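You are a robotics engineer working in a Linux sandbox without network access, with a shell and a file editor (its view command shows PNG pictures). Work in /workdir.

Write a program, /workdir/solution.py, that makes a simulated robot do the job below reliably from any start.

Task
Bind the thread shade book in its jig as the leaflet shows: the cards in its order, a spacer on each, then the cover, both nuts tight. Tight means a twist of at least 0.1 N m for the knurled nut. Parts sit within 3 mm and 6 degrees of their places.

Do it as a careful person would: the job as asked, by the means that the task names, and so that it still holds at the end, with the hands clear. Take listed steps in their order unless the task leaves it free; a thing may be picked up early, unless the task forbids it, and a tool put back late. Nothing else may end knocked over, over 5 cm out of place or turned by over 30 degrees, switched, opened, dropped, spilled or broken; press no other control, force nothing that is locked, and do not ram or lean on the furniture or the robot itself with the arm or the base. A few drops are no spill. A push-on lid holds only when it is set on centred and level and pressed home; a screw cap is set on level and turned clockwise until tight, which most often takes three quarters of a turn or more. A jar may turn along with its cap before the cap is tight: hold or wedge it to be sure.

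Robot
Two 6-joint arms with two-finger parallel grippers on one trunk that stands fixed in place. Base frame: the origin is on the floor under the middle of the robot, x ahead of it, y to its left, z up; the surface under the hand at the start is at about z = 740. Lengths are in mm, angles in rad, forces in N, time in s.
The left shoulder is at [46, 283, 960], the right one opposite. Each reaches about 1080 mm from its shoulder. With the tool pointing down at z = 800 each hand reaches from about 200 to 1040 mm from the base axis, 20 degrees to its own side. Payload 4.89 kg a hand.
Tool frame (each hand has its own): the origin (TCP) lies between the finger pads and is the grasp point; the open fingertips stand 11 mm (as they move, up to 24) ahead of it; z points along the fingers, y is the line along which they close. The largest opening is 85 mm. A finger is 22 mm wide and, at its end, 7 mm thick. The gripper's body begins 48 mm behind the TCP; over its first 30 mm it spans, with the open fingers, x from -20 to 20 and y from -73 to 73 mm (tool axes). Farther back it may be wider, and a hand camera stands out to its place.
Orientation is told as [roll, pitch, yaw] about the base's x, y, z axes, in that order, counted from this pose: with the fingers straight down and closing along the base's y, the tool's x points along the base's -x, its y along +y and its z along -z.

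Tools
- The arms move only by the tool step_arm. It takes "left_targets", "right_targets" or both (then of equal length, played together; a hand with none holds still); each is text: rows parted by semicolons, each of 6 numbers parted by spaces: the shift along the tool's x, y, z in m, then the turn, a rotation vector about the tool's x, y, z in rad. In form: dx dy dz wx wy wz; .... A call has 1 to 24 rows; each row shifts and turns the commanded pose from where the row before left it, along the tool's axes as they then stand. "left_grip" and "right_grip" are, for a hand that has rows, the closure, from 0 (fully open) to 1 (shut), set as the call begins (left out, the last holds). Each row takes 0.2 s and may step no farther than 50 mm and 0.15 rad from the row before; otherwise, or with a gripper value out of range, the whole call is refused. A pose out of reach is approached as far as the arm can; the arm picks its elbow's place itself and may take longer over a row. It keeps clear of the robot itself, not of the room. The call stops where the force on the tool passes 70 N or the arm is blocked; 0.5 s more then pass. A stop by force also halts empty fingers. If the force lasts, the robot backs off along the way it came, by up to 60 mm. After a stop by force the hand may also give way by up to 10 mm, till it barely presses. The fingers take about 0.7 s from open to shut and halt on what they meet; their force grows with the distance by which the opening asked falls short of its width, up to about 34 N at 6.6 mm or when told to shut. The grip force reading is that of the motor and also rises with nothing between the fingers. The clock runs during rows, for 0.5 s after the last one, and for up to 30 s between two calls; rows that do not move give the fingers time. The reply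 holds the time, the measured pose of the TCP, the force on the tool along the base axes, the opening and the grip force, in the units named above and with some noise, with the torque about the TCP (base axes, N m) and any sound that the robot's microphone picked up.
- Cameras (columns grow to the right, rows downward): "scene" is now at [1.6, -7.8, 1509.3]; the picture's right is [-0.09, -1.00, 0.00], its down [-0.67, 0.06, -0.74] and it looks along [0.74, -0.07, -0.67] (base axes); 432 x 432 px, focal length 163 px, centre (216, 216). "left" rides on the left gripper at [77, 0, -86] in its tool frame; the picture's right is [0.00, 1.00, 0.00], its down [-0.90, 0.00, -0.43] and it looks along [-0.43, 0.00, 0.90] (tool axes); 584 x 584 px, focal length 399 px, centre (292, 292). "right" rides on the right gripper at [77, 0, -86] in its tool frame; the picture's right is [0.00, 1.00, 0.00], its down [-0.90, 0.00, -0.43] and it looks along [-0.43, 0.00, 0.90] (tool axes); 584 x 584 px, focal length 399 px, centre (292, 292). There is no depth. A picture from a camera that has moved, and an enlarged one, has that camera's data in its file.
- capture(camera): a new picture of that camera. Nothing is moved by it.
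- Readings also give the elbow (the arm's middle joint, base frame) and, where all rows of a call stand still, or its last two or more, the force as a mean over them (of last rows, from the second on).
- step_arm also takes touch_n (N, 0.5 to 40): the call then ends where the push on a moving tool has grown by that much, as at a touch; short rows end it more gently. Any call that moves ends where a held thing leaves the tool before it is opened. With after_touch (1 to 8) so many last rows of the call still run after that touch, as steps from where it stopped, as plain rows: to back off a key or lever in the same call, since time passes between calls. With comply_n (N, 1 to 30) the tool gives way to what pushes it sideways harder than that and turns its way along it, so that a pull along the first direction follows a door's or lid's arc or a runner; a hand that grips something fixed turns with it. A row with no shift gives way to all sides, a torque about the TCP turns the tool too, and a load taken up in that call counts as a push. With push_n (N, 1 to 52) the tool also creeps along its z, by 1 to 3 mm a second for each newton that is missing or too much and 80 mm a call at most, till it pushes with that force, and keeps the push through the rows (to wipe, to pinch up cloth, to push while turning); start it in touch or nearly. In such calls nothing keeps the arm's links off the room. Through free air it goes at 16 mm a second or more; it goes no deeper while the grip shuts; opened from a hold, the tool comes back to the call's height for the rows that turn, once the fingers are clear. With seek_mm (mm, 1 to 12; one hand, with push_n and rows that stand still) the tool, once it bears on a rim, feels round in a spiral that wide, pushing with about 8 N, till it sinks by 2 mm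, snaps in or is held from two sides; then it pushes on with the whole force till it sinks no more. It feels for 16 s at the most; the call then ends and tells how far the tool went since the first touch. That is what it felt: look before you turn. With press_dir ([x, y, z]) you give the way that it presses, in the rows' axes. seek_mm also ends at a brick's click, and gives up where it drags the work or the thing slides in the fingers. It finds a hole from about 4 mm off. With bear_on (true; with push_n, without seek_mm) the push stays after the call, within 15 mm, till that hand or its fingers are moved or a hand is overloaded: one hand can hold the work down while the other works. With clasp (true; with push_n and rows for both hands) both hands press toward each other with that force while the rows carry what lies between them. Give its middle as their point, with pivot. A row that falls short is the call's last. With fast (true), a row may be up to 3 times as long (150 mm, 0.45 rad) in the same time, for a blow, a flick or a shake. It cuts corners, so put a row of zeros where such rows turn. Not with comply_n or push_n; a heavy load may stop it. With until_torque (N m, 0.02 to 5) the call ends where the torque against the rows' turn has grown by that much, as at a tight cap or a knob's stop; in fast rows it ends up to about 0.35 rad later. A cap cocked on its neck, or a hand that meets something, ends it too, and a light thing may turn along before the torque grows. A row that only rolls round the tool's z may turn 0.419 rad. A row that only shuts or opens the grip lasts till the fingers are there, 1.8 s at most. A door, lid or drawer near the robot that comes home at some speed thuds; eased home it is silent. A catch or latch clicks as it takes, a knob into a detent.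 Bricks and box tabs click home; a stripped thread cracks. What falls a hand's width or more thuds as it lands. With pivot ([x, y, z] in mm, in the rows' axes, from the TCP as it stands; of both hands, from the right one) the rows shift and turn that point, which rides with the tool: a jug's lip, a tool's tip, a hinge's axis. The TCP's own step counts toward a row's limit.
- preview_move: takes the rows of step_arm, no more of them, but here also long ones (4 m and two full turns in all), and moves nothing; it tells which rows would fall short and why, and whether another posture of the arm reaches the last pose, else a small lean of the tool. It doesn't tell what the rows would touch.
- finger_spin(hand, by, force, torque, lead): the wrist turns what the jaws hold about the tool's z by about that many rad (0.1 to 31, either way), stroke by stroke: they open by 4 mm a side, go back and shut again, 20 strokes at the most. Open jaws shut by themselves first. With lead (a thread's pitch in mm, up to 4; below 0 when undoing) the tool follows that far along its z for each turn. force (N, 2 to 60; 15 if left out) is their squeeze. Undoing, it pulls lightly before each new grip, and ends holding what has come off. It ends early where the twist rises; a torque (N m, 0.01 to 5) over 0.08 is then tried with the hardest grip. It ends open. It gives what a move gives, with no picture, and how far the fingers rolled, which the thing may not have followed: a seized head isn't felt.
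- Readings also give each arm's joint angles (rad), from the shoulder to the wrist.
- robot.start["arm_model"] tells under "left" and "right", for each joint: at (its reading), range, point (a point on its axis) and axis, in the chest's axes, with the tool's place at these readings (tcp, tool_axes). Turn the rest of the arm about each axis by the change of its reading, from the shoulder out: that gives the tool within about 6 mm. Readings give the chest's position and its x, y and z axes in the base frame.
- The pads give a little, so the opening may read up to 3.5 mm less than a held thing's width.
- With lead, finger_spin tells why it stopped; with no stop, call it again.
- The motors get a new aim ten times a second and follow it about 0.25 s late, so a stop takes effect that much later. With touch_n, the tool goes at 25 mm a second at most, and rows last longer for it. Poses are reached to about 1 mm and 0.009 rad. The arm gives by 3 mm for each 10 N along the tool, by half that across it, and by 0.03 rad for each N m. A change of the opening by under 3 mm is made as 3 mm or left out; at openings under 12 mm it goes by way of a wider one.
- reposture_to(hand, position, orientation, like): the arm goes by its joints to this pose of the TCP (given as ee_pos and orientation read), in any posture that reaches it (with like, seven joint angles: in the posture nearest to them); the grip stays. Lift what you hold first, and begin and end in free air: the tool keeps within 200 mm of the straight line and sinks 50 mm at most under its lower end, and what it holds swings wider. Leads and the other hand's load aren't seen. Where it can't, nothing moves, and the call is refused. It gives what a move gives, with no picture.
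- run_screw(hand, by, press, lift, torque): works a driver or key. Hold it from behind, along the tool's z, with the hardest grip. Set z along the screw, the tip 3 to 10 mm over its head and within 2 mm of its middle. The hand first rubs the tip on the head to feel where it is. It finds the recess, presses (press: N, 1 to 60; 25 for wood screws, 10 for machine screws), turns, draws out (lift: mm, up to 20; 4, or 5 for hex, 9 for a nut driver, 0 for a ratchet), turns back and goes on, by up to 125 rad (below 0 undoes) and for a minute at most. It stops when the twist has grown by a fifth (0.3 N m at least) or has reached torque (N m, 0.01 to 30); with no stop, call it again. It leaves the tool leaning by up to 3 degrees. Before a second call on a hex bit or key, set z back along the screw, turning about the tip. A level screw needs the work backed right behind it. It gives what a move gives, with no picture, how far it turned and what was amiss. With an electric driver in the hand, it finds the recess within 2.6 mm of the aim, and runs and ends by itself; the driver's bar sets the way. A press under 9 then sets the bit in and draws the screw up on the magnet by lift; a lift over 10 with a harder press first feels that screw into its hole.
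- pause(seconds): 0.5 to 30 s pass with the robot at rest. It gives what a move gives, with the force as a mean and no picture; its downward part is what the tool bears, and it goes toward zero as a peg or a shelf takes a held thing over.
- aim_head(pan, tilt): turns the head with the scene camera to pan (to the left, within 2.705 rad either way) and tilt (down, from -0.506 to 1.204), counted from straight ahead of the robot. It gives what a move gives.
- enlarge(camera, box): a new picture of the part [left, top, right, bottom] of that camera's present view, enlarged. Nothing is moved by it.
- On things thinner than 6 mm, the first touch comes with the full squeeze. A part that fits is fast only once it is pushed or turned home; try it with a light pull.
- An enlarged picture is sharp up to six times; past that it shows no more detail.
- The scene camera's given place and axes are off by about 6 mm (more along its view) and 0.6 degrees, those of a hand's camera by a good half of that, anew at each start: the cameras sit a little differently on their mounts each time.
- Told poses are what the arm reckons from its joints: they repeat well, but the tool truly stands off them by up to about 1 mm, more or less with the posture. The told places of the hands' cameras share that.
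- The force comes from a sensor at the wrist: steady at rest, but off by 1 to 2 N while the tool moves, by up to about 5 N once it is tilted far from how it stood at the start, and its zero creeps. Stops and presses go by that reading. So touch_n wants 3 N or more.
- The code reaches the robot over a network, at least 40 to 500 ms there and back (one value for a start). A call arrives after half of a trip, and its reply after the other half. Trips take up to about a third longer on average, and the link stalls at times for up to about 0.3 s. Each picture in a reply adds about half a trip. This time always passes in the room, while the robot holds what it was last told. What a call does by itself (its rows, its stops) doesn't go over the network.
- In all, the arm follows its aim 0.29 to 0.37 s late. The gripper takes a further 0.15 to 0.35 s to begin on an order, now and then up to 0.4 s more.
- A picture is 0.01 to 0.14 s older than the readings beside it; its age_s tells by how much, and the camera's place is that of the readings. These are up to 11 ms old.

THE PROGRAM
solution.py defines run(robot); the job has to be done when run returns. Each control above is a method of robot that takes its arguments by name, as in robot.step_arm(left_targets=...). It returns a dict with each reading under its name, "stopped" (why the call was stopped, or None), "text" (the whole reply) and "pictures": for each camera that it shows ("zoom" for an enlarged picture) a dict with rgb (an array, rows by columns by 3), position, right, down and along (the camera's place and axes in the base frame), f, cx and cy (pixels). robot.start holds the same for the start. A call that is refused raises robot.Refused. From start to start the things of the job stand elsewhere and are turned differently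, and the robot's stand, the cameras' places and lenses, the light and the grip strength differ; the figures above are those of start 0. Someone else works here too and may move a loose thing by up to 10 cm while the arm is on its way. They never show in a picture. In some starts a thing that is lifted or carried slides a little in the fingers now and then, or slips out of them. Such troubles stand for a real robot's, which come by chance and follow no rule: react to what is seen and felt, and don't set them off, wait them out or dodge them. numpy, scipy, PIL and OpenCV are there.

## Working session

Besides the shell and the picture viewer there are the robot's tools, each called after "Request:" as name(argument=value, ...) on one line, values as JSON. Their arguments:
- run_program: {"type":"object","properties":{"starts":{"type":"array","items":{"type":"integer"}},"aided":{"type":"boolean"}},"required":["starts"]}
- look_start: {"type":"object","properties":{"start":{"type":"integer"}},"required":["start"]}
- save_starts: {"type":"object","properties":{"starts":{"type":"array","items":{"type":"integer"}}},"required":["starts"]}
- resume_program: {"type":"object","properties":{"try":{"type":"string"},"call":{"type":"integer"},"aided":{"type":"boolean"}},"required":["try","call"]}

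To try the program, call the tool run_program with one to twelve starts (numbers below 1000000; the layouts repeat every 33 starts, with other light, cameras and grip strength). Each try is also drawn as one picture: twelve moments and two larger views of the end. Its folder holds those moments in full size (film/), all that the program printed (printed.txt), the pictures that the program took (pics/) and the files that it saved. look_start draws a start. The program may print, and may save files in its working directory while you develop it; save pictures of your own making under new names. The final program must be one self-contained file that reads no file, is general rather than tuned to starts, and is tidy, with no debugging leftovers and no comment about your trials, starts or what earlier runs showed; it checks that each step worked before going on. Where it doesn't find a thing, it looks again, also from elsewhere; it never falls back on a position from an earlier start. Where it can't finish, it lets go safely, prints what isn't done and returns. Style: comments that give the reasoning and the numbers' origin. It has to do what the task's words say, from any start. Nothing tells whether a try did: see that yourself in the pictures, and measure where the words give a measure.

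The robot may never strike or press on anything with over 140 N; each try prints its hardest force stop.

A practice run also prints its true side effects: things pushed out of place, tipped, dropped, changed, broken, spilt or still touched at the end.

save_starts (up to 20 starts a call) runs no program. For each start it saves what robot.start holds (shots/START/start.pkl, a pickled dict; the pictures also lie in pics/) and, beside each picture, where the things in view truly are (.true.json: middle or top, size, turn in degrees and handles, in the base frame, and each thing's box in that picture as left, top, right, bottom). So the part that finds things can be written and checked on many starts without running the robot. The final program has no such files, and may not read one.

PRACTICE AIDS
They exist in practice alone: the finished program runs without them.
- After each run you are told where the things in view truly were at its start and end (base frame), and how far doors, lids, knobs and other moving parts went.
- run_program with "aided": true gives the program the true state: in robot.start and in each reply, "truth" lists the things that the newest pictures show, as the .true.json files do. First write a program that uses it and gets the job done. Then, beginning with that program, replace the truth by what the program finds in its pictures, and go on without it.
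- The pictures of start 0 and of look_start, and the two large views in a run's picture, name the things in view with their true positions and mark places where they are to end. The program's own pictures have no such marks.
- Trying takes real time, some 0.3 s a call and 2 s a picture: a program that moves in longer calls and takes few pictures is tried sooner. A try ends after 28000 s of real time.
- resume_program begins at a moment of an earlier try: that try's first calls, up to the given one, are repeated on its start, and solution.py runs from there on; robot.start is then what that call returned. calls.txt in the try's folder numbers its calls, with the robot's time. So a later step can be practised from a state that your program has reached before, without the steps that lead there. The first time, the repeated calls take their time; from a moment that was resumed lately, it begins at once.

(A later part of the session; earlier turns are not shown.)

```bash
cd /workdir; wc -l src/*.py; ls runs | tail -20; cat src/6_job.py
```

```text
  354 src/1_core.py
  107 src/2_pic.py
   93 src/3_find.py
  162 src/4_fit.py
   51 src/5_leaflet.py
  836 src/6_job.py
 1603 total
032_start199
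032_start200
032_start208
032_start209
032_start211
032_start214
032_start215
032_start216
034_start1983
034_start1984
034_start1985
034_start1986
034_start1987
034_start1988
034_start1989
034_start1992
034_start1994
034_start1995
034_start2008
034_start211
# ---- The job ----------------------------------------------------------------

# Survey points: y, and the side to which the hand leans. From 430 mm a view
# covers 315 mm away from that side and 55 toward it, up to the fingers, so each
# 150 mm part shows whole in one of them.
STATIONS = {"left": ((260, 1), (440, 1), (380, -1)), "right": ((-130, -1), (-330, -1), (-280, 1))}
SHIFTS = ((0, 0, 0), (-100, 60, -40), (50, -60, -80))       # of all survey points, for a second look
LEANS = np.radians([0, 10, 20, 28, 35])
HOVER = 60.0                # from this high over its grasp the camera sees a part whole
# How much a thing's pose is in doubt, along and about its own axes:
FLAT = np.array([3, 3, 0.7, 0.005, 0.005, 0.03])    # on the rails or the table
ASKEW = np.array([4, 4, 7, 0.08, 0.08, 0.05])       # anywhere else
SLIDE = np.array([0.7, 4, 2.5, 0.08, 0.04, 0.015])  # in the fingers
# A nut's grasps: the lean, and how far off the pads' middle the nut sits. An
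# offset clears a wall beside the nut, or brings it to the pads' low corner.
NUT_GRASPS = ((0, 0), (0, 4), (0, -4), (0.2, 2.5), (0.38, 4.5), (0.55, 6), (0.65, 6.5))
NUT_GAP = 2 * NUT_RADIUS + 8
# To turn a nut over: two leans a quarter turn apart, the smaller with the camera
# on the low side, and the nut's middle in the tool frame, in the pads' corner.
TURNING_LEANS = (1.1, -0.47)
NUT_IN_CORNER = (-6.5, 0, tip_reach(2 * NUT_RADIUS) - 3.5)
FINGER_ROOM = 14.0          # a 7 mm finger, opened by 4 mm, and 3 mm to spare


def grasp_on(kind, side, lean, depth):
    """The tool's pose in a part's frame: across its width, with the pads' low
    corners at a depth under it. It grips 10 mm off the middle, away from the
    camera, so that both holes stay in view and the pads pass between the rails."""
    axes = crosswise(side, lean)
    tips = np.array([0, 10 * side, PAD * np.sin(lean) - depth])
    return Pose(tips - axes[:, 2] * tip_reach(SHAPES[kind].width), axes)


def rake_for(arm, kind, place):
    """How to draw a part nearer: the tool's pose in its frame, leaning forward,
    and whether the fingertips stand 3 mm behind its far edge. Where the arm
    doesn't reach that far, they press on its near half."""
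    width, thick, _ = SHAPES[kind]
    for behind, lean in product((True, False), np.radians([15, 20, 25, 30, 35])):
        axes = about("y", -lean) @ FINGERS_DOWN
        corner = (width / 2 + 3 + (4 + thick) * np.tan(lean), 0, -4) if behind else (-width / 4, 0, 12)
        rake = Pose(corner - axes @ (PAD, 0, tip_reach(rake_gap(kind))), axes)
        if arm.reaches(place @ rake, (place @ rake).raised(HOVER)):
            break
    return rake, behind


def rake_gap(kind):
    """Fingertips pass between a card rest's rails (at 50 mm), and outside the
    spacer rest's (at 32 mm)."""
    return OPEN if kind == "spacer" else 56.0


def fingertips_at(arm, frame):
    """The most upright tool pose that brings the shut fingers' low edge to a frame."""
    for lean in LEANS:
        axes = crosswise(arm.sign, lean)
        pose = frame @ Pose(-axes @ (-PAD * (lean > 0), 0, tip_reach(0)), axes)
        if arm.reaches(pose):
            break
    return pose


def nut_grasp(lean=0, offset=0):
    """The tool's pose in a nut's frame, with the camera on the high side and
    the pads' low corners 2.5 mm over the nut's underside."""
    axes = about("y", lean) @ FINGERS_DOWN
    tips = np.array([-offset, 0, 2.5 + PAD * np.sin(lean)])
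    return Pose(tips - axes[:, 2] * tip_reach(2 * NUT_RADIUS), axes)


def crowding(picture, jig, nut, points):
    """The share of some points round a nut under which the table isn't bare."""
    if nut.p[2] > RAILS + 10:       # on the cover, only the posts and the other nut are beside it
        return (from_post(jig, points) < NUT_RADIUS + 3).mean()
    points = points * (1, 1, 0) + nut.p[2] * UP
    pixels = picture.project(points)
    covered = picture.sample((1 - picture.classes["table"]) * picture.free, pixels)
    # The nut's own image is no obstacle; the jig's plate is almost table-grey.
    own = picture.on_plane(picture.project(nut @ (np.linspace(0, NUT_HEIGHT, 5)[:, None] * UP)), nut.p[2])
    covered[norm(points[:, None] - own).min(1) < NUT_RADIUS + 2.5] = 0
    if nut.p[2] < PLATE - 3:
        covered[(abs(jig.inv() @ points)[:, :2] < PLATE_HALF).all(1)] = 1
    return covered.mean()


def pad_room(kind):
    """How high over a part's seat the pads stay: clear of the layer below, or
    of the threads beside a spacer."""
    return 0.5 + (THREADS_TOP - CARD.thick) * (kind == "spacer")


def pad_corners(gap):
    return dots((-PAD, PAD), (-gap / 2, gap / 2), tip_reach(gap))


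def locate_flat(picture, kind, guess, tries):
    """A part's pose near a guess if it lies flat on the rails or the table; else None."""
    for z in sorted((RAILS, TABLE), key=lambda z: abs(z - guess.p[2])):
        found = measure(picture, kind, level(picture.on_plane(picture.project(guess.p), z), guess.yaw), FLAT, tries)
        # The outline's size tells the height to about a fiftieth of the distance.
        flat = abs(found.pose.p[2] - z) < 0.02 * norm(found.pose.p - picture.camera.p)
        if flat and found.share > 0.82 and shows_colour(picture, kind, found.pose):
            return found._replace(pose=level(found.pose.p, found.pose.yaw).at_height(z))
    return None


def locate(picture, kind, guess, tries):
    """A loose part's pose near a guess, or None. It most likely lies flat;
    failing that, its height and tilt are fitted too."""
    found = locate_flat(picture, kind, guess, tries)
    if found:
        return found
    narrow = (1, 1, 1, 1, 0.1 if kind == "spacer" else 1, 1)     # a spacer doesn't show how it is rolled
    rough, _ = climb(picture, kind, guess, np.array([6, 6, 12, 0.1, 0.25, 0.05]) * narrow)
    starts = guess, rough, Pose(picture.on_plane(picture.project(rough.p), RAILS + 4), rough.R)
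    found = max((measure(picture, kind, start, ASKEW * narrow, tries) for start in starts),
                key=lambda result: result.share)
    if found.share < 0.75 or not shows_colour(picture, kind, found.pose):
        return None
    # It may be flat after all, only far from the guess.
    return locate_flat(picture, kind, found.pose, tries) or found


def on_rails(place):
    return place.p[2] == RAILS


def squared(kind, place):
    """The frame in which to grip a part, and its width there. Where it lies
    rolled about its length, the fingers stay upright and reach for its low edge."""
    width, thick, _ = SHAPES[kind]
    roll = np.arctan2(place.R[2, 0], place.R[2, 2])
    if abs(roll) < 0.1:
        return place, width
    rise = abs(np.sin(roll))
    return (place @ Pose(R=about("y", roll))).raised(-rise * width / 2), width * np.cos(roll) + thick * rise


def sightings(picture, kind):
    """The parts of a kind in a picture, as (merit, pose): found by their
    colours and confirmed by their edges."""
    found = []
    for score, guess in detect(picture, kind, RAILS - 3):
        result = locate(picture, kind, guess, 2) if score > 0.35 else None
        if result:
            half_turn = kind == "spacer" and abs(result.pose.yaw) > np.pi / 2       # it has no front
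            found.append((score + result.share, result.pose @ level((0, 0, 0), np.pi * half_turn)))
    return found


def from_post(jig, points):
    """How far points lie from the nearer post's axis."""
    x, y, _ = (jig.inv() @ points).T
    return np.hypot(x - HOLE_X, abs(y) - HOLE_Y)


def stood_on(picture, nut, z):
    """The pose of a nut that shows at the same spot but stands at height z."""
    middle = NUT_HEIGHT / 2 * UP
    return level(picture.on_plane(picture.project(nut.p + middle), z + middle[2]), nut.yaw).at_height(z)


def nut_sightings(picture, jig, stack):
    """The loose nuts in a picture, as (merit, pose): on the stack, which is
    this high, on the jig's plate, or else taken to be on the table."""
    found = []
    for score, guess in detect(picture, "nut", TABLE):
        for z, half in ((jig.p[2] + stack, (CARD.width / 2, HALF_LENGTH)), (PLATE, PLATE_HALF), (TABLE, np.inf)):
            nut = stood_on(picture, guess, z)
            if (abs(jig.inv() @ nut.p)[:2] < half).all():
                break
        if z == TABLE:      # the leaflet shows nuts too, but on a blue cover
            score *= 1 - picture.sample(picture.classes["blue"], picture.project(nut @ ring(15, 6))).mean()
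        if score > 0.87 and from_post(jig, nut.p) > NUT_RADIUS:
            found.append((score, nut))
    return found


def nut_on_side(picture, guess):
    """The pose of a nut near a guess if it lies on its side, with its axis
    along x; else None. How broad its image is in each direction tells that."""
    def breadths(pixels):
        return np.ptp(pixels @ ring(1, 0, 24)[:, :2].T, axis=0)

    yellow = cv2.morphologyEx(np.uint8(picture.classes["yellow"] > 0.5), cv2.MORPH_OPEN, np.ones((3, 3)))
    _, labels, _, middles = cv2.connectedComponentsWithStats(yellow)
    misses = norm(picture.on_plane(middles[1:], guess.p[2] + NUT_RADIUS) - guess.p - NUT_RADIUS * UP)
    if not (misses < 12).any():
        return None
    patch = np.argwhere(labels == 1 + misses.argmin())[:, ::-1]
    middle = picture.on_plane(patch.mean(0), guess.p[2] + NUT_RADIUS)
    # Its rims are chamfered by about 1.5 mm.
    rims = np.vstack([ring(NUT_RADIUS - chamfer, end * (NUT_HEIGHT / 2 - 1 + chamfer), 24)
                      for chamfer, end in product((0, 1.5), (1, -1))])
    attitudes = [Pose(middle)] + [level(middle, yaw) @ Pose(R=about("y", np.pi / 2)) for yaw in np.arange(0, 3.1, 0.1)]
    best = min(attitudes, key=lambda pose: np.std(breadths(patch) - breadths(picture.project(pose @ rims))))
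    return level(middle, best.yaw).at_height(guess.p[2]) if best.tilt > 1 else None


def locate_nut(picture, guess):
    """A loose nut's pose near a guess, or None, and whether it lies on its side.
    A dropped one may also stand higher than was thought, and so look larger."""
    for doubt in (0.2, 6):
        found = measure(picture, "nut", guess, (3, 3, doubt, 0, 0, 0), 6)
        lying = found.share < 0.93 and nut_on_side(picture, guess)
        if lying:
            return lying, True
        if found.share > 0.7 and shows_colour(picture, "nut", found.pose):
            return stood_on(picture, found.pose, guess.p[2]), False
    return None, False


def upside_down(picture, nut):
    """A nut's top is closed; its bore is a fifth as bright as the face round it."""
    middle, face = (picture.sample(picture.rgb, picture.project(nut @ ring(radius, NUT_HEIGHT + 1))).mean()
                    for radius in (1.2, 5.5))
    return middle < 0.6 * face


def twist_of(reply):
    """The twist (N m) at which a spin ended; 0 if it didn't end by one."""
    reason = reply["stopped"] or ""
    slip = re.search(r"about ([\d.]+) N m", reason)
    return float(slip[1]) if slip else np.inf if "torque asked for" in reason else 0


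class Binder:
    """Does the job, and keeps what has been seen and done so far."""

    def __init__(self, robot):
        self.robot = robot
        self.arms = [Arm(robot, "left"), Arm(robot, "right")]
        self.working = None     # the one arm that isn't parked
        self.jig = {}           # the jig's pose as each arm reckons it
        self.places = {}        # for each kind, the poses of the loose things
        self.home = {}          # for each kind, the place on the rails that was vacated last
        self.needed = {**dict.fromkeys(SHAPES, 1), "spacer": len(COLOURS), "nut": 2}
        self.height = BOARD_THICK   # of the stack, over the plate
        self.top = {}           # the stack's top as each arm's fingertips feel it
        self.rounds = 0         # of surveys since the last step was done

    def use(self, arm):
        """Only one arm at a time is over the work."""
        if self.working not in (None, arm):
            self.working.park()
        self.working = arm

    # -- Looking --

    def views(self):
        """Pictures from all survey points, the working arm's first. Each further
        round within one step of the job looks from elsewhere."""
        shift = np.array(SHIFTS[self.rounds % len(SHIFTS)])
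        self.rounds += 1
        for arm in sorted(self.arms, key=lambda arm: arm is not self.working):
            self.use(arm)
            for y, side in STATIONS[arm.side]:
                arm.travel(arm.view_of(shift + (860, y, TABLE), 430, side), gap=OPEN)
                yield arm.picture()

    def leaflet_views(self):
        """Pictures of the leaflet: through the head, then through each hand."""
        self.robot.aim_head(pan=0.0, tilt=0.55)
        whole = Picture(self.robot.capture(camera="scene")["pictures"]["scene"])

        def enlarged(middle, half):
            pixel, half = whole.project(middle), half * whole.f / norm(middle - whole.camera.p)
            box = np.clip(np.r_[pixel - half, pixel + half], 0, len(whole.rgb))
            reply = self.robot.enlarge(camera="scene", box=[int(edge) for edge in box])
            return Picture(reply["pictures"]["zoom"], whole.white)

        behind = np.array([1180, 0, TABLE + 130])
        leaflet = find_leaflet(enlarged(behind, 650))
        if leaflet is not None:
            behind = leaflet.p
            yield enlarged(behind, 270)
        for arm in self.arms:
            self.use(arm)
            arm.travel(arm.aimed_at(behind, 560, about("y", -0.9) @ crosswise(arm.sign, 0.44)), gap=OPEN)
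            yield arm.picture()

    def read_leaflet(self):
        for picture in self.leaflet_views():
            leaflet = find_leaflet(picture)
            order = leaflet and card_order(picture, leaflet)
            if order:
                return order
        raise Unfinished("the leaflet could not be read")

    def find_jig(self):
        for picture in chain.from_iterable(self.views() for _ in SHIFTS):
            for score, pose in detect(picture, "jig", PLATE):
                if score > 0.75:
                    # Board and plate look alike after half a turn; the posts don't.
                    both = [measure(picture, "jig", pose @ level((0, 0, 0), turn), FLAT * (1, 1, 4, 6, 6, 1), 0)
                            for turn in (0, np.pi)]
                    pose = max(both, key=lambda result: result.share).pose
                    return level(pose.p, pose.yaw).at_height(PLATE)
        raise Unfinished("the jig was not found")

    def calibrate(self, arm, jig):
        """Finds the camera's true place on the hand, which is told only to
< truncated lines 332-564 >
...ts, about what the arm
        # errs by. One that has caught on a shoulder comes off it in a small circle.
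        for radius in (0.7, 1.2):
            z = hole_heights().max()
            if z < max(shoulder - 1.5, low + 0.7):
                break
            arm.circle(tool_for(z), radius, min(2.5, z - low))
            arm.move(tool_for(low), step=5, touch_n=5)
        return arm.holds

    def feel_top(self, arm, expected=np.inf):
        """The height of the stack's spine, felt with the shut fingers midway
        between the posts. A part that lies higher than expected has caught on
        a tip, a shoulder or one of the jig's corners; rubbed round, it drops off."""
        over = fingertips_at(arm, self.jig[arm] @ Pose((HOLE_X, 0, POST_HEIGHT + 3)))
        arm.travel(over, clear=over.p[2], gap=0)
        arm.move(over.raised(self.height + 5 - POST_HEIGHT), step=5, touch_n=4)
        for radius in (1.2, 2.4, 3.6, 5, None):
            arm.press(POST_HEIGHT)
            top = (arm.pose @ pad_corners(0))[:, 2].min()
            if top < expected + 0.8 or not radius:
                break
            arm.circle(over.at_height(arm.aim.p[2]), radius, 1.5)
        arm.move(over)
        return top

    def seated(self, arm, kind, view):
        """Whether the part lies flat on the stack, by touch and then by sight
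        from a tool pose. One that lies askew there is the next to be picked."""
        thick = SHAPES[kind].thick
        excess = self.feel_top(arm, self.top[arm] + thick) - self.top[arm] - thick
        arm.travel(view, clear=0, gap=OPEN)
        picture = arm.picture()
        self.sight_posts(arm, picture)
        seat = self.seat(arm, kind)
        found = measure(picture, kind, seat, FLAT * (0.2, 0.2, 1, 1, 1, 0.3), 6)
        if abs(excess) < 1.2 and found.share > 0.7 and shows_colour(picture, kind, seat, 0.6):
            # Each layer gives by about 0.1 mm under the touch, so the next is compared with this one.
            self.top = {each: top + thick + excess for each, top in self.top.items()}
            return True
        found = excess > -1.2 and locate(picture, kind, seat.raised(excess), 12)
        self.places[kind] = [found.pose] if found else []
        return False

    def put_back(self, arm, kind, hold, place):
        """Lays a held part down, to be gripped anew. False if it is lost on the way."""
        tool = place @ hold.inv()
        if not arm.holds or arm.travel(tool.raised(30), step=30):
            return False
        arm.move(tool.raised(-3), step=5, touch_n=4)
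        self.places[kind].append(place)
        return True

    def add(self, kind):
        """Puts the next part on the stack."""
        self.rounds = 0
        for _ in range(14):
            taken = self.pick(kind)
            if taken is None:
                continue
            arm, hold, place, ready = taken
            laid_back = not (ready and self.thread(arm, kind, hold)) and self.put_back(arm, kind, hold, place)
            arm.grip(SHAPES[kind].width + 8)
            arm.move(arm.aim.raised(10), arm.aim.at_height(max(arm.aim.p[2] + 10, CLEAR - 25)), step=25)
            if laid_back:
                continue
            # Even a part that slipped from the fingers may have dropped into place.
            if ready and self.seated(arm, kind, (self.seat(arm, kind) @ hold.inv()).at_height(CLEAR - 10)):
                self.height += SHAPES[kind].thick
                self.needed[kind] -= 1
                return
            if not ready:
                self.places[kind] = []
        raise Unfinished(f"the {kind} part could not be put on the posts")

    # -- Nuts --

    def tip(self, arm, post):
        """A nut's pose on a post's tip, turned so that the hand stands as it
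        does with the cards."""
        return self.jig[arm] @ level((HOLE_X, TIPS[post][0] * HOLE_Y, POST_HEIGHT), arm.sign * np.pi / 2)

    def tool_at_tip(self, arm, post, hold):
        """The tool's pose that brings a held nut onto a post's tip, turned
        further where only then it leans the way the arm must reach."""
        poses = [self.tip(arm, post) @ level((0, 0, 0), arm.sign * turn) @ hold.inv() for turn in (0, 0.4, 0.8)]
        return min(poses, key=lambda pose: max(arm.span(pose.at_height(CLEAR)), EASY_SPAN))

    def plan_nut(self, picture, frames, post):
        """The arm, the grasp and that one of a nut's frames which reach both
        nut and post and leave the fingers the most room."""
        options = []
        for arm, (lean, offset) in product(self.arms, NUT_GRASPS):
            grasp = nut_grasp(lean, offset)
            if not arm.reaches(self.tool_at_tip(arm, post, grasp.inv()).at_height(CLEAR)):
                continue
            # Fingers, as far up as a rest is high; then the gripper's body and the camera.
            fingers = dots(np.linspace(-13, 13 + 16 * np.tan(lean), 8) - offset, (-24, -18, -12, 12, 18, 24), 0)
            hand = grasp @ np.r_[dots((-30, 30), (-75, -40, 40, 75), -60), dots((70, 100), (-25, 25), -86)]
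            for nut in frames:
                if arm.reaches(nut @ grasp, (nut @ grasp).at_height(CLEAR)):
                    cost = (30 * crowding(picture, self.jig[arm], nut, nut @ fingers)
                            + 0.15 * crowding(picture, self.jig[arm], nut, nut @ hand)
                            + lean + 0.02 * abs(offset) + 0.05 * (arm is not self.working)
                            + 0.01 * abs(arm.twist(nut @ grasp) - arm.sign * np.pi / 2))
                    options.append((cost, arm, grasp, nut))
        if not options:
            raise Unfinished("a nut is out of reach")
        return min(options, key=lambda option: option[0])[1:]

    def turn_nut(self, frames, middle):
        """Gives a nut on the cover a quarter turn: gripped at its middle's
        height leaning far one way, it is let go leaning the other."""
        def tool(frame, lean, height):
            axes = about("y", lean) @ FINGERS_DOWN
            return frame @ Pose(height * UP - axes @ NUT_IN_CORNER, axes)

        def swing(frame):
            return [tool(frame, lean, 16) for lean in np.linspace(*TURNING_LEANS, 7)]

        arm, frame = min(product(self.arms, frames), key=lambda pair: max(map(pair[0].span, swing(pair[1]))))
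        self.use(arm)
        if arm.travel(tool(frame, TURNING_LEANS[0], 35), gap=NUT_GAP):
            return
        # Tilted this far, the force sensor errs by 5 N.
        arm.move(tool(frame, TURNING_LEANS[0], middle), step=5, touch_n=10)
        if arm.clamp(2 * NUT_RADIUS) and not arm.move(*swing(frame)):
            arm.move(arm.aim.raised(-6), step=2, touch_n=6)
        arm.grip(NUT_GAP)
        arm.move(arm.aim.raised(30))

    def pick_nut(self, post):
        """Takes the next nut. Returns the arm, the nut's pose in its tool frame
        and whether it can go straight to the post; or None."""
        place = self.next_place("nut")
        others = [other for other in self.places["nut"] if other is not place]
        self.places["nut"] = []     # whatever goes wrong below, they are looked for anew
        arm = self.arms_for(place)[0]
        self.use(arm)
        arm.travel(arm.view_of(place.p, 220), gap=OPEN)
        picture = arm.picture()
        nut, lying = locate_nut(picture, place)
        if nut is None:
            return None
        # One on its side is gripped about across its axis; the pads square it up.
        yaws = (nut.yaw + np.add.outer((0, np.pi), (0, -0.3, 0.3)).ravel() if lying
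                else self.jig[arm].yaw + np.radians(np.arange(0, 360, 10)))
        frames = [level(nut.p, yaw) for yaw in yaws]
        toppled = lying or upside_down(picture, nut)
        if toppled and norm(nut.p - self.jig[arm] @ (0, 0, self.height)) < 10:
            self.turn_nut(frames, NUT_RADIUS if lying else NUT_HEIGHT / 2 + 1)
            self.places["nut"] = [nut, *others]
            return None
        arm, grasp, nut = self.plan_nut(picture, frames, post)
        self.use(arm)
        # Measured again with the hand turned as it grips, the camera's error drops out.
        arm.travel((nut @ grasp).raised(HOVER), gap=NUT_GAP)
        seen, _ = locate_nut(arm.picture(), nut)
        if seen is None:
            return None
        nut = Pose(seen.p, nut.R)
        arm.move((nut @ grasp).raised(30))
        early = arm.move(nut @ grasp, step=5, touch_n=5)
        if early:       # the fingers have met what it stands on
            arm.move(arm.aim.raised(2.5))
            nut = nut.raised(arm.pose.p[2] - (nut @ grasp).p[2])
        if not arm.clamp(2 * NUT_RADIUS):
            arm.grip(NUT_GAP)
            arm.move(arm.aim.raised(HOVER))
            return None
        self.places["nut"] = others
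        hold = arm.pose.inv() @ nut
        # A hand that leans far hides the post behind the nut.
        return arm, hold.shifted((0, -hold.p[1], 0)), hold.tilt > np.pi - 0.3 and not (early or toppled)

    def set_nut(self, arm, hold, post):
        """Sets the held nut on a post. False if it is lost, has slid in the
        fingers, or doesn't find the post."""
        over = self.tool_at_tip(arm, post, hold)
        # From here the camera sees the tip past the nut.
        if arm.travel((over @ hold @ Pose((8, 0, 18)) @ hold.inv()), step=30):
            return False
        picture = arm.picture()
        self.sight_posts(arm, picture, post)
        # A slide down the fingers and one along them look alike, so a nut that slid is gripped anew.
        found = measure(picture, "nut", arm.pose @ hold, np.array([1.5, 0.6, 0.4, 0, 0, 0]), 6)
        if found.share < 0.7 or norm(found.pose.p - (arm.pose @ hold).p) > 1.6:
            return False
        hold, tip = arm.pose.inv() @ found.pose, self.tip(arm, post).p
        over = over.shifted(tip - (over @ hold).p)
        if arm.place(over.raised(3), 0.25):
            return False
        # The bore takes the tip from about 1 mm off; circles under a light push find it from farther.
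        for radius in (0.8, 1.6, 2.4, None):
            arm.press(NUT_ENTRY + 5, step=1.5)
            if not arm.holds or (arm.pose @ hold).p[2] < tip[2] - NUT_ENTRY / 2:
                return arm.holds
            if radius:
                arm.circle(over.at_height(arm.aim.p[2]), radius, 0.5)
        # Lifting a nut that the thread has caught would lift the book. Such a nut won't go sideways.
        eased = arm.aim.raised(1.5)
        arm.move(eased)
        caught = arm.move(eased @ Pose((0, 4, 0)), step=1, touch_n=4)
        arm.move(eased)
        return bool(caught)

    def rest_nut(self, arm, hold, post):
        """Stands the held nut on the cover, where it can be gripped anew,
        upright. False if it is lost on the way."""
        place = self.jig[arm] @ Pose((0, 0, self.height))
        tool = self.tool_at_tip(arm, post, hold)
        tool = tool.shifted(place.p - (tool @ hold).p)
        if not arm.holds or arm.travel(tool.raised(15), step=30):
            return False
        arm.press(20)
        self.places["nut"].insert(0, place)
        return True

    def nut_height(self, arm, post, expected):
        """How high over the cover a nut stands on a post; None if none shows there."""
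        cover, picture = self.jig[arm].p[2] + self.height, arm.picture()
        found = measure(picture, "nut", self.tip(arm, post).at_height(cover + expected),
                        np.array([0.6, 0.6, 2, 0, 0, 0]), 6)
        on_post = norm((found.pose.p - self.tip(arm, post).p)[:2]) < 3 and shows_colour(picture, "nut", found.pose)
        return found.pose.p[2] - cover if found.share > 0.6 and on_post else None

    def tighten(self, post, height):
        """Spins down the nut that stands this high over the cover, till it lies
        on the cover and bears the twist. False if no nut is on the post."""
        def grip_at(arm, height):
            return self.tip(arm, post).at_height(self.jig[arm].p[2] + self.height + height) @ nut_grasp()

        arm = min(self.arms, key=lambda arm: max(arm.span(grip_at(arm, 25)), EASY_SPAN) - (arm is self.working))
        self.use(arm)
        arm.travel(grip_at(arm, height + 18), clear=CLEAR - 15, gap=NUT_GAP)
        if self.nut_height(arm, post, height) is None:
            return False
        arm.move(grip_at(arm, height), step=5, touch_n=5)
        for _ in range(8):
            # Once the nut should be down, fingers that roll on without a stop are slipping.
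            torque = TIGHT if height > -PITCH else LEAST_TIGHT
            reply = self.robot.finger_spin(hand=arm.side, by=16 if height > 0 else 4, lead=PITCH, torque=torque)
            arm.take(reply)
            height -= reply["fingers rolled"] * PITCH / (2 * np.pi)
            if twist_of(reply) >= LEAST_TIGHT:
                arm.move(arm.aim.raised(18), step=9)
                height = self.nut_height(arm, post, 0)
                if height is not None and height < 3:
                    return True
                break
            # The hand drifts a little with each stroke.
            arm.place(Pose(grip_at(arm, max(height, 0)).p, about("z", arm.pose.yaw) @ FINGERS_DOWN), 0.5)
        raise Unfinished(f"the nut on the {post} is not tight on the cover")

    def fasten(self, post):
        """Puts a nut on a post and tightens it."""
        self.rounds = 0
        for _ in range(14):
            taken = self.pick_nut(post)
            if taken is None:
                continue
            arm, hold, ready = taken
            rested = not (ready and self.set_nut(arm, hold, post)) and self.rest_nut(arm, hold, post)
            arm.grip(NUT_GAP)
            arm.move(arm.aim.raised(20), step=10)
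            # Even a nut that slipped from the fingers may have stayed on the post.
            if not rested and self.tighten(post, POST_HEIGHT - NUT_ENTRY - self.height):
                self.needed["nut"] -= 1
                return
        raise Unfinished(f"no nut could be set on the {post}")

    def bind(self):
        for arm in self.arms:
            arm.park()
        order = self.read_leaflet()
        jig = self.find_jig()
        for arm in self.arms:
            if not (self.calibrate(arm, jig) or self.calibrate(arm, jig)):
                raise Unfinished(f"the {arm.side} camera could not be calibrated on the jig")
        self.rounds = 0
        self.survey([*SHAPES, "nut"])
        for colour in order:
            self.add(colour)
            self.add("spacer")
        self.add("cover")
        for post in ("left post", "right post"):
            self.fasten(post)
        # The second nut presses the stack down further, which may ease the first.
        if not self.tighten("left post", 0):
            raise Unfinished("the first nut is no longer on its post")


def run(robot):
    binder = Binder(robot)
    try:
        binder.bind()
    except (Unfinished, robot.Refused) as reason:
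        print(f"Not done: {reason}.")
    for arm in binder.arms:
        arm.let_go()
        arm.park()
```

```bash
cd /workdir; sed -n 255,500p src/6_job.py
```

```text
        self.rounds += 1
        for arm in sorted(self.arms, key=lambda arm: arm is not self.working):
            self.use(arm)
            for y, side in STATIONS[arm.side]:
                arm.travel(arm.view_of(shift + (860, y, TABLE), 430, side), gap=OPEN)
                yield arm.picture()

    def leaflet_views(self):
        """Pictures of the leaflet: through the head, then through each hand."""
        self.robot.aim_head(pan=0.0, tilt=0.55)
        whole = Picture(self.robot.capture(camera="scene")["pictures"]["scene"])

        def enlarged(middle, half):
            pixel, half = whole.project(middle), half * whole.f / norm(middle - whole.camera.p)
            box = np.clip(np.r_[pixel - half, pixel + half], 0, len(whole.rgb))
            reply = self.robot.enlarge(camera="scene", box=[int(edge) for edge in box])
            return Picture(reply["pictures"]["zoom"], whole.white)

        behind = np.array([1180, 0, TABLE + 130])
        leaflet = find_leaflet(enlarged(behind, 650))
        if leaflet is not None:
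            behind = leaflet.p
            yield enlarged(behind, 270)
        for arm in self.arms:
            self.use(arm)
            arm.travel(arm.aimed_at(behind, 560, about("y", -0.9) @ crosswise(arm.sign, 0.44)), gap=OPEN)
            yield arm.picture()

    def read_leaflet(self):
        for picture in self.leaflet_views():
            leaflet = find_leaflet(picture)
            order = leaflet and card_order(picture, leaflet)
            if order:
                return order
        raise Unfinished("the leaflet could not be read")

    def find_jig(self):
        for picture in chain.from_iterable(self.views() for _ in SHIFTS):
            for score, pose in detect(picture, "jig", PLATE):
                if score > 0.75:
                    # Board and plate look alike after half a turn; the posts don't.
                    both = [measure(picture, "jig", pose @ level((0, 0, 0), turn), FLAT * (1, 1, 4, 6, 6, 1), 0)
                            for turn in (0, np.pi)]
                    pose = max(both, key=lambda result: result.share).pose
                    return level(pose.p, pose.yaw).at_height(PLATE)
        raise Unfinished("the jig was not found")

    def calibrate(self, arm, jig):
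        """Finds the camera's true place on the hand, which is told only to
        several mm, and the jig's pose. Views that differ by a roll of the hand
        tell the two apart; the last view is taken in the working posture."""
        self.use(arm)
        poses = []
        for roll in (1, 0, -1):
            for slant in np.arange(0, 0.8, 0.05):
                axes = (about("z", arm.heading(jig.p)) @ about("y", -slant) @ FINGERS_DOWN
                        @ about("z", roll * arm.sign * np.pi / 2))
                pose = Pose(jig.p - 125 * axes[:, 2], axes)
                if arm.reaches(pose):
                    break
            poses.append(pose)
        seat = jig @ Pose((HOLE_X, 0, POST_HEIGHT + 25))
        grasps = [seat @ grasp_on("spacer", arm.sign, lean, 0) for lean in LEANS]
        poses.append(next((pose for pose in grasps if arm.reaches(pose)), poses[0]))
        pictures = []
        for pose in poses:
            arm.travel(pose, gap=OPEN)
            pictures.append(arm.picture())

        # The colours give a first estimate, near enough for the edges to take over.
        doubt = np.r_[10, 10, 0.4, 0.002, 0.002, 0.05, 4, 4, 6, 0.01, 0.01, 0.01]
        corners = dots((-29, 29), (-HALF_LENGTH, HALF_LENGTH), BOARD_THICK)
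        shown = [picture.project(climb(picture, "jig", jig, (8, 8, 5, 0, 0, 0.03))[0] @ corners)
                 for picture in pictures]

        def cost(steps):
            pose, change = jig.nudged((steps * doubt)[:6]), (steps * doubt)[6:]
            misses = [picture.project(pose @ corners, picture.camera.nudged(change)) - pixels
                      for picture, pixels in zip(pictures, shown)]
            return np.r_[np.ravel(misses) / 3, steps]

        start = least_squares(cost, np.zeros(12), loss="soft_l1").x
        result = fit(pictures, "jig", jig, doubt, start, reach=4)
        if result.share < 0.7:
            return False
        arm.correction = arm.correction @ result.correction
        pictures[-1].camera = pictures[-1].camera @ result.correction
        self.jig[arm] = level(result.pose.p, result.pose.yaw)
        self.sight_posts(arm, pictures[-1])
        self.top[arm] = self.feel_top(arm)
        return True

    def sight_posts(self, arm, picture, which="posts"):
        """Updates the jig's pose from the posts' tips. What the arm reckons is
        off by up to 1 mm with its posture, so this is done near the one in
        which it threads."""
        result = fit([picture], which, self.jig[arm], np.array([0.5, 0.5, 0.2, 0, 0, 0.005]), reach=1.5)
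        if result.share > 0.85:
            self.jig[arm] = result.pose

    def survey(self, kinds):
        """Finds the loose things of these kinds anew: the likeliest sightings,
        as many as are still needed, leaving out what is on the posts."""
        found = {kind: [] for kind in kinds}
        for picture in self.views():
            for kind in kinds:
                found[kind] += (sightings(picture, kind) if kind in SHAPES
                                else nut_sightings(picture, self.jig[self.working], self.height))
        for kind in kinds:
            places, stacked = [], [self.seat(self.working, kind)] if kind in SHAPES else []
            for _, pose in sorted(found[kind], key=lambda item: -item[0]):
                if all(norm((pose.p - other.p)[:2]) > 12 for other in places + stacked):
                    places.append(pose)
            self.places[kind] = places[:self.needed[kind]]

    def next_place(self, kind):
        for _ in SHIFTS:
            if not self.places[kind]:
                self.survey([kind])
        if not self.places[kind]:
            raise Unfinished(f"no {kind} was found")
        if kind == "spacer":    # a dropped one may be in the way, so it comes first
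            return min(self.places[kind], key=lambda pose: (on_rails(pose), pose.p[0]))
        return self.places[kind][0]

    def confirm(self, arm, kind, place, hover, gap):
        """Measures a part from over it. None if it isn't there any more."""
        self.use(arm)
        arm.travel(hover, gap=gap)
        picture = arm.picture()
        found = locate(picture, kind, place, 5)
        # Only spacers have their like, 50 mm apart.
        near = [found.pose] if found else [pose for _, pose in sightings(picture, kind)
                                           if kind != "spacer" or norm(pose.p - place.p) < 35]
        self.places[kind] = [near[0] if other is place else other for other in self.places[kind]] if near else []
        return near[0] if near else None

    # -- Cards, spacers and cover --

    def seat(self, arm, kind):
        """Where the next part belongs."""
        return self.jig[arm] @ Pose((HOLE_X - SHAPES[kind].hole_x, 0, self.height))

    def arms_for(self, place):
        """Both arms, the one on the place's side of the jig first."""
        return sorted(self.arms, key=lambda arm: arm.sign * (self.jig[arm].p[1] - place.p[1]))

    def plan(self, kind, place, goal=None):
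        """The arm and the most upright grasp that reach both a part and its
        seat, or another goal; for that the hand may face either way."""
        # A deep grasp leaves room for a slide, but the top layers should pass
        # the posts' shoulders before the pads land on the stack.
        depth = np.clip(SHOULDER - 1.2 - self.height - pad_room(kind), 3, 8)
        # On a bare top, only the pads' corners get low enough, so the hand leans.
        leans = LEANS if on_rails(place) else LEANS[2:]
        for facing, arm, lean in product((1, -1) if goal else (1,), self.arms_for(place), leans):
            grasp = grasp_on(kind, facing * arm.sign, lean, depth)
            pick, put = place @ grasp, (goal or self.seat(arm, kind)) @ grasp
            if arm.reaches(pick, pick.raised(HOVER), put, put.raised(HOVER)):
                return arm, grasp
        return None

    def draw_nearer(self, kind, place, by):
        """Slides a part along its rails toward the robot, after any part that
        would leave no room for a finger."""
        for other_kind in SHAPES:
            for other in self.places.get(other_kind, []):
                x, y, _ = place.inv() @ other.p
                room = -x - (SHAPES[kind].width + SHAPES[other_kind].width) / 2
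                if other is not place and x < 0 and abs(y) < 100 and room - by < FINGER_ROOM - 1:
                    return self.draw_nearer(other_kind, other, by + FINGER_ROOM - room)
        arm = self.arms_for(place)[0]
        rake, behind = rake_for(arm, kind, place)
        place = self.confirm(arm, kind, place, (place @ rake).raised(HOVER), rake_gap(kind))
        if place is None:
            return
        if not arm.move(place @ rake, step=15, touch_n=6):
            if not behind:
                arm.press(15)
            arm.move(arm.aim.shifted(-(by + 3) * place.R[:, 0]), step=15, touch_n=10)
            if behind:
                arm.move(arm.aim.shifted(3 * place.R[:, 0]))
        drawn = place @ Pose((min(0, (place.inv() @ arm.pose @ rake.inv()).p[0]), 0, 0))
        self.places[kind] = [drawn if other is place else other for other in self.places[kind]]
        arm.move(arm.aim.raised(HOVER))

    def drag_clear(self, arm, kind, place):
        """Drags a dropped part by its top, away from what leaves no room for a
        finger: to the side on which more of the table is bare."""
        picture, half = arm.picture(), SHAPES[kind].width / 2

        def bareness(side):
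            beside = place @ dots(side * (half + np.arange(6, 50, 4)), LENGTHWISE, 0)
            return picture.sample(picture.classes["table"] * picture.free, picture.project(beside)).mean()

        shift = 25 * max((1, -1), key=bareness) * unit(place.R[:, 0] * (1, 1, 0))
        arm.travel(fingertips_at(arm, level(place.p + 25 * UP)), gap=0)
        arm.press(30, step=4)
        arm.move(arm.aim.shifted(shift), step=5, touch_n=15)
        arm.move(arm.aim.raised(HOVER))
        self.places[kind] = [place.shifted(shift) if other is place else other for other in self.places[kind]]

    def pick(self, kind):
        """Takes the next part of a kind. Returns the arm, the part's pose in its
        tool frame, where to lay it back and whether it can go straight to the
        posts; or None if only a step toward that was done."""
        place = self.next_place(kind)
        frame, width = squared(kind, place)
        plan = ready = frame is place and self.plan(kind, place)
        if not plan and kind in self.home and not on_rails(place):
            plan = self.plan(kind, frame, self.home[kind])
        if not plan:
            by = next((by for by in range(5, 160, 5) if self.plan(kind, place @ Pose((4 - by, 0, 0)))), None)
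            if by is None or not on_rails(place):
                raise Unfinished(f"the {kind} part is out of reach")
            self.draw_nearer(kind, place, by)
            return None
        arm, grasp = plan
        seen = self.confirm(arm, kind, place, (frame @ grasp).raised(HOVER), width + 8)
        if seen is None:
            return None
        frame, across = squared(kind, seen)
        as_planned = abs(across - width) < 3 and (frame is seen or not ready)
        if not (as_planned and arm.reaches(frame @ grasp, limit=FULL_SPAN - 7)):
            return None
        # Only over the rails is the way down known to be free.
        arm.move((frame @ grasp).raised(16 if on_rails(seen) else HOVER))
        # On a bare top the fingers touch down early. They stay in touch, or they would ride up on the part.
        arm.move(frame @ grasp, step=5, touch_n=5)
        pad_bottoms = (frame.inv() @ arm.pose @ pad_corners(width))[:, 2].reshape(2, 2).min(0)
        blocked = pad_bottoms.max() > SHAPES[kind].thick - 0.7 + (SHAPES[kind].width - across)
        if not blocked:
            if arm.clamp(across):
                self.places[kind].remove(seen)
                if on_rails(seen):
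                    self.home[kind] = seen
                hold = arm.pose.inv() @ frame
                # The fingers centre it.
                return arm, hold.shifted((0, -hold.p[1], 0)), seen if ready else self.home[kind], bool(ready)
            if arm.gap > across - 7:    # fingers that met nothing may stand on the part, and would drag it
                arm.grip(max(arm.gap, across) + 8)
        arm.move(arm.aim.raised(HOVER), step=15)
        if blocked and on_rails(seen):
            self.places[kind] = []      # what is in the way may be a dropped part
        elif blocked:
            self.drag_clear(arm, kind, seen)
```

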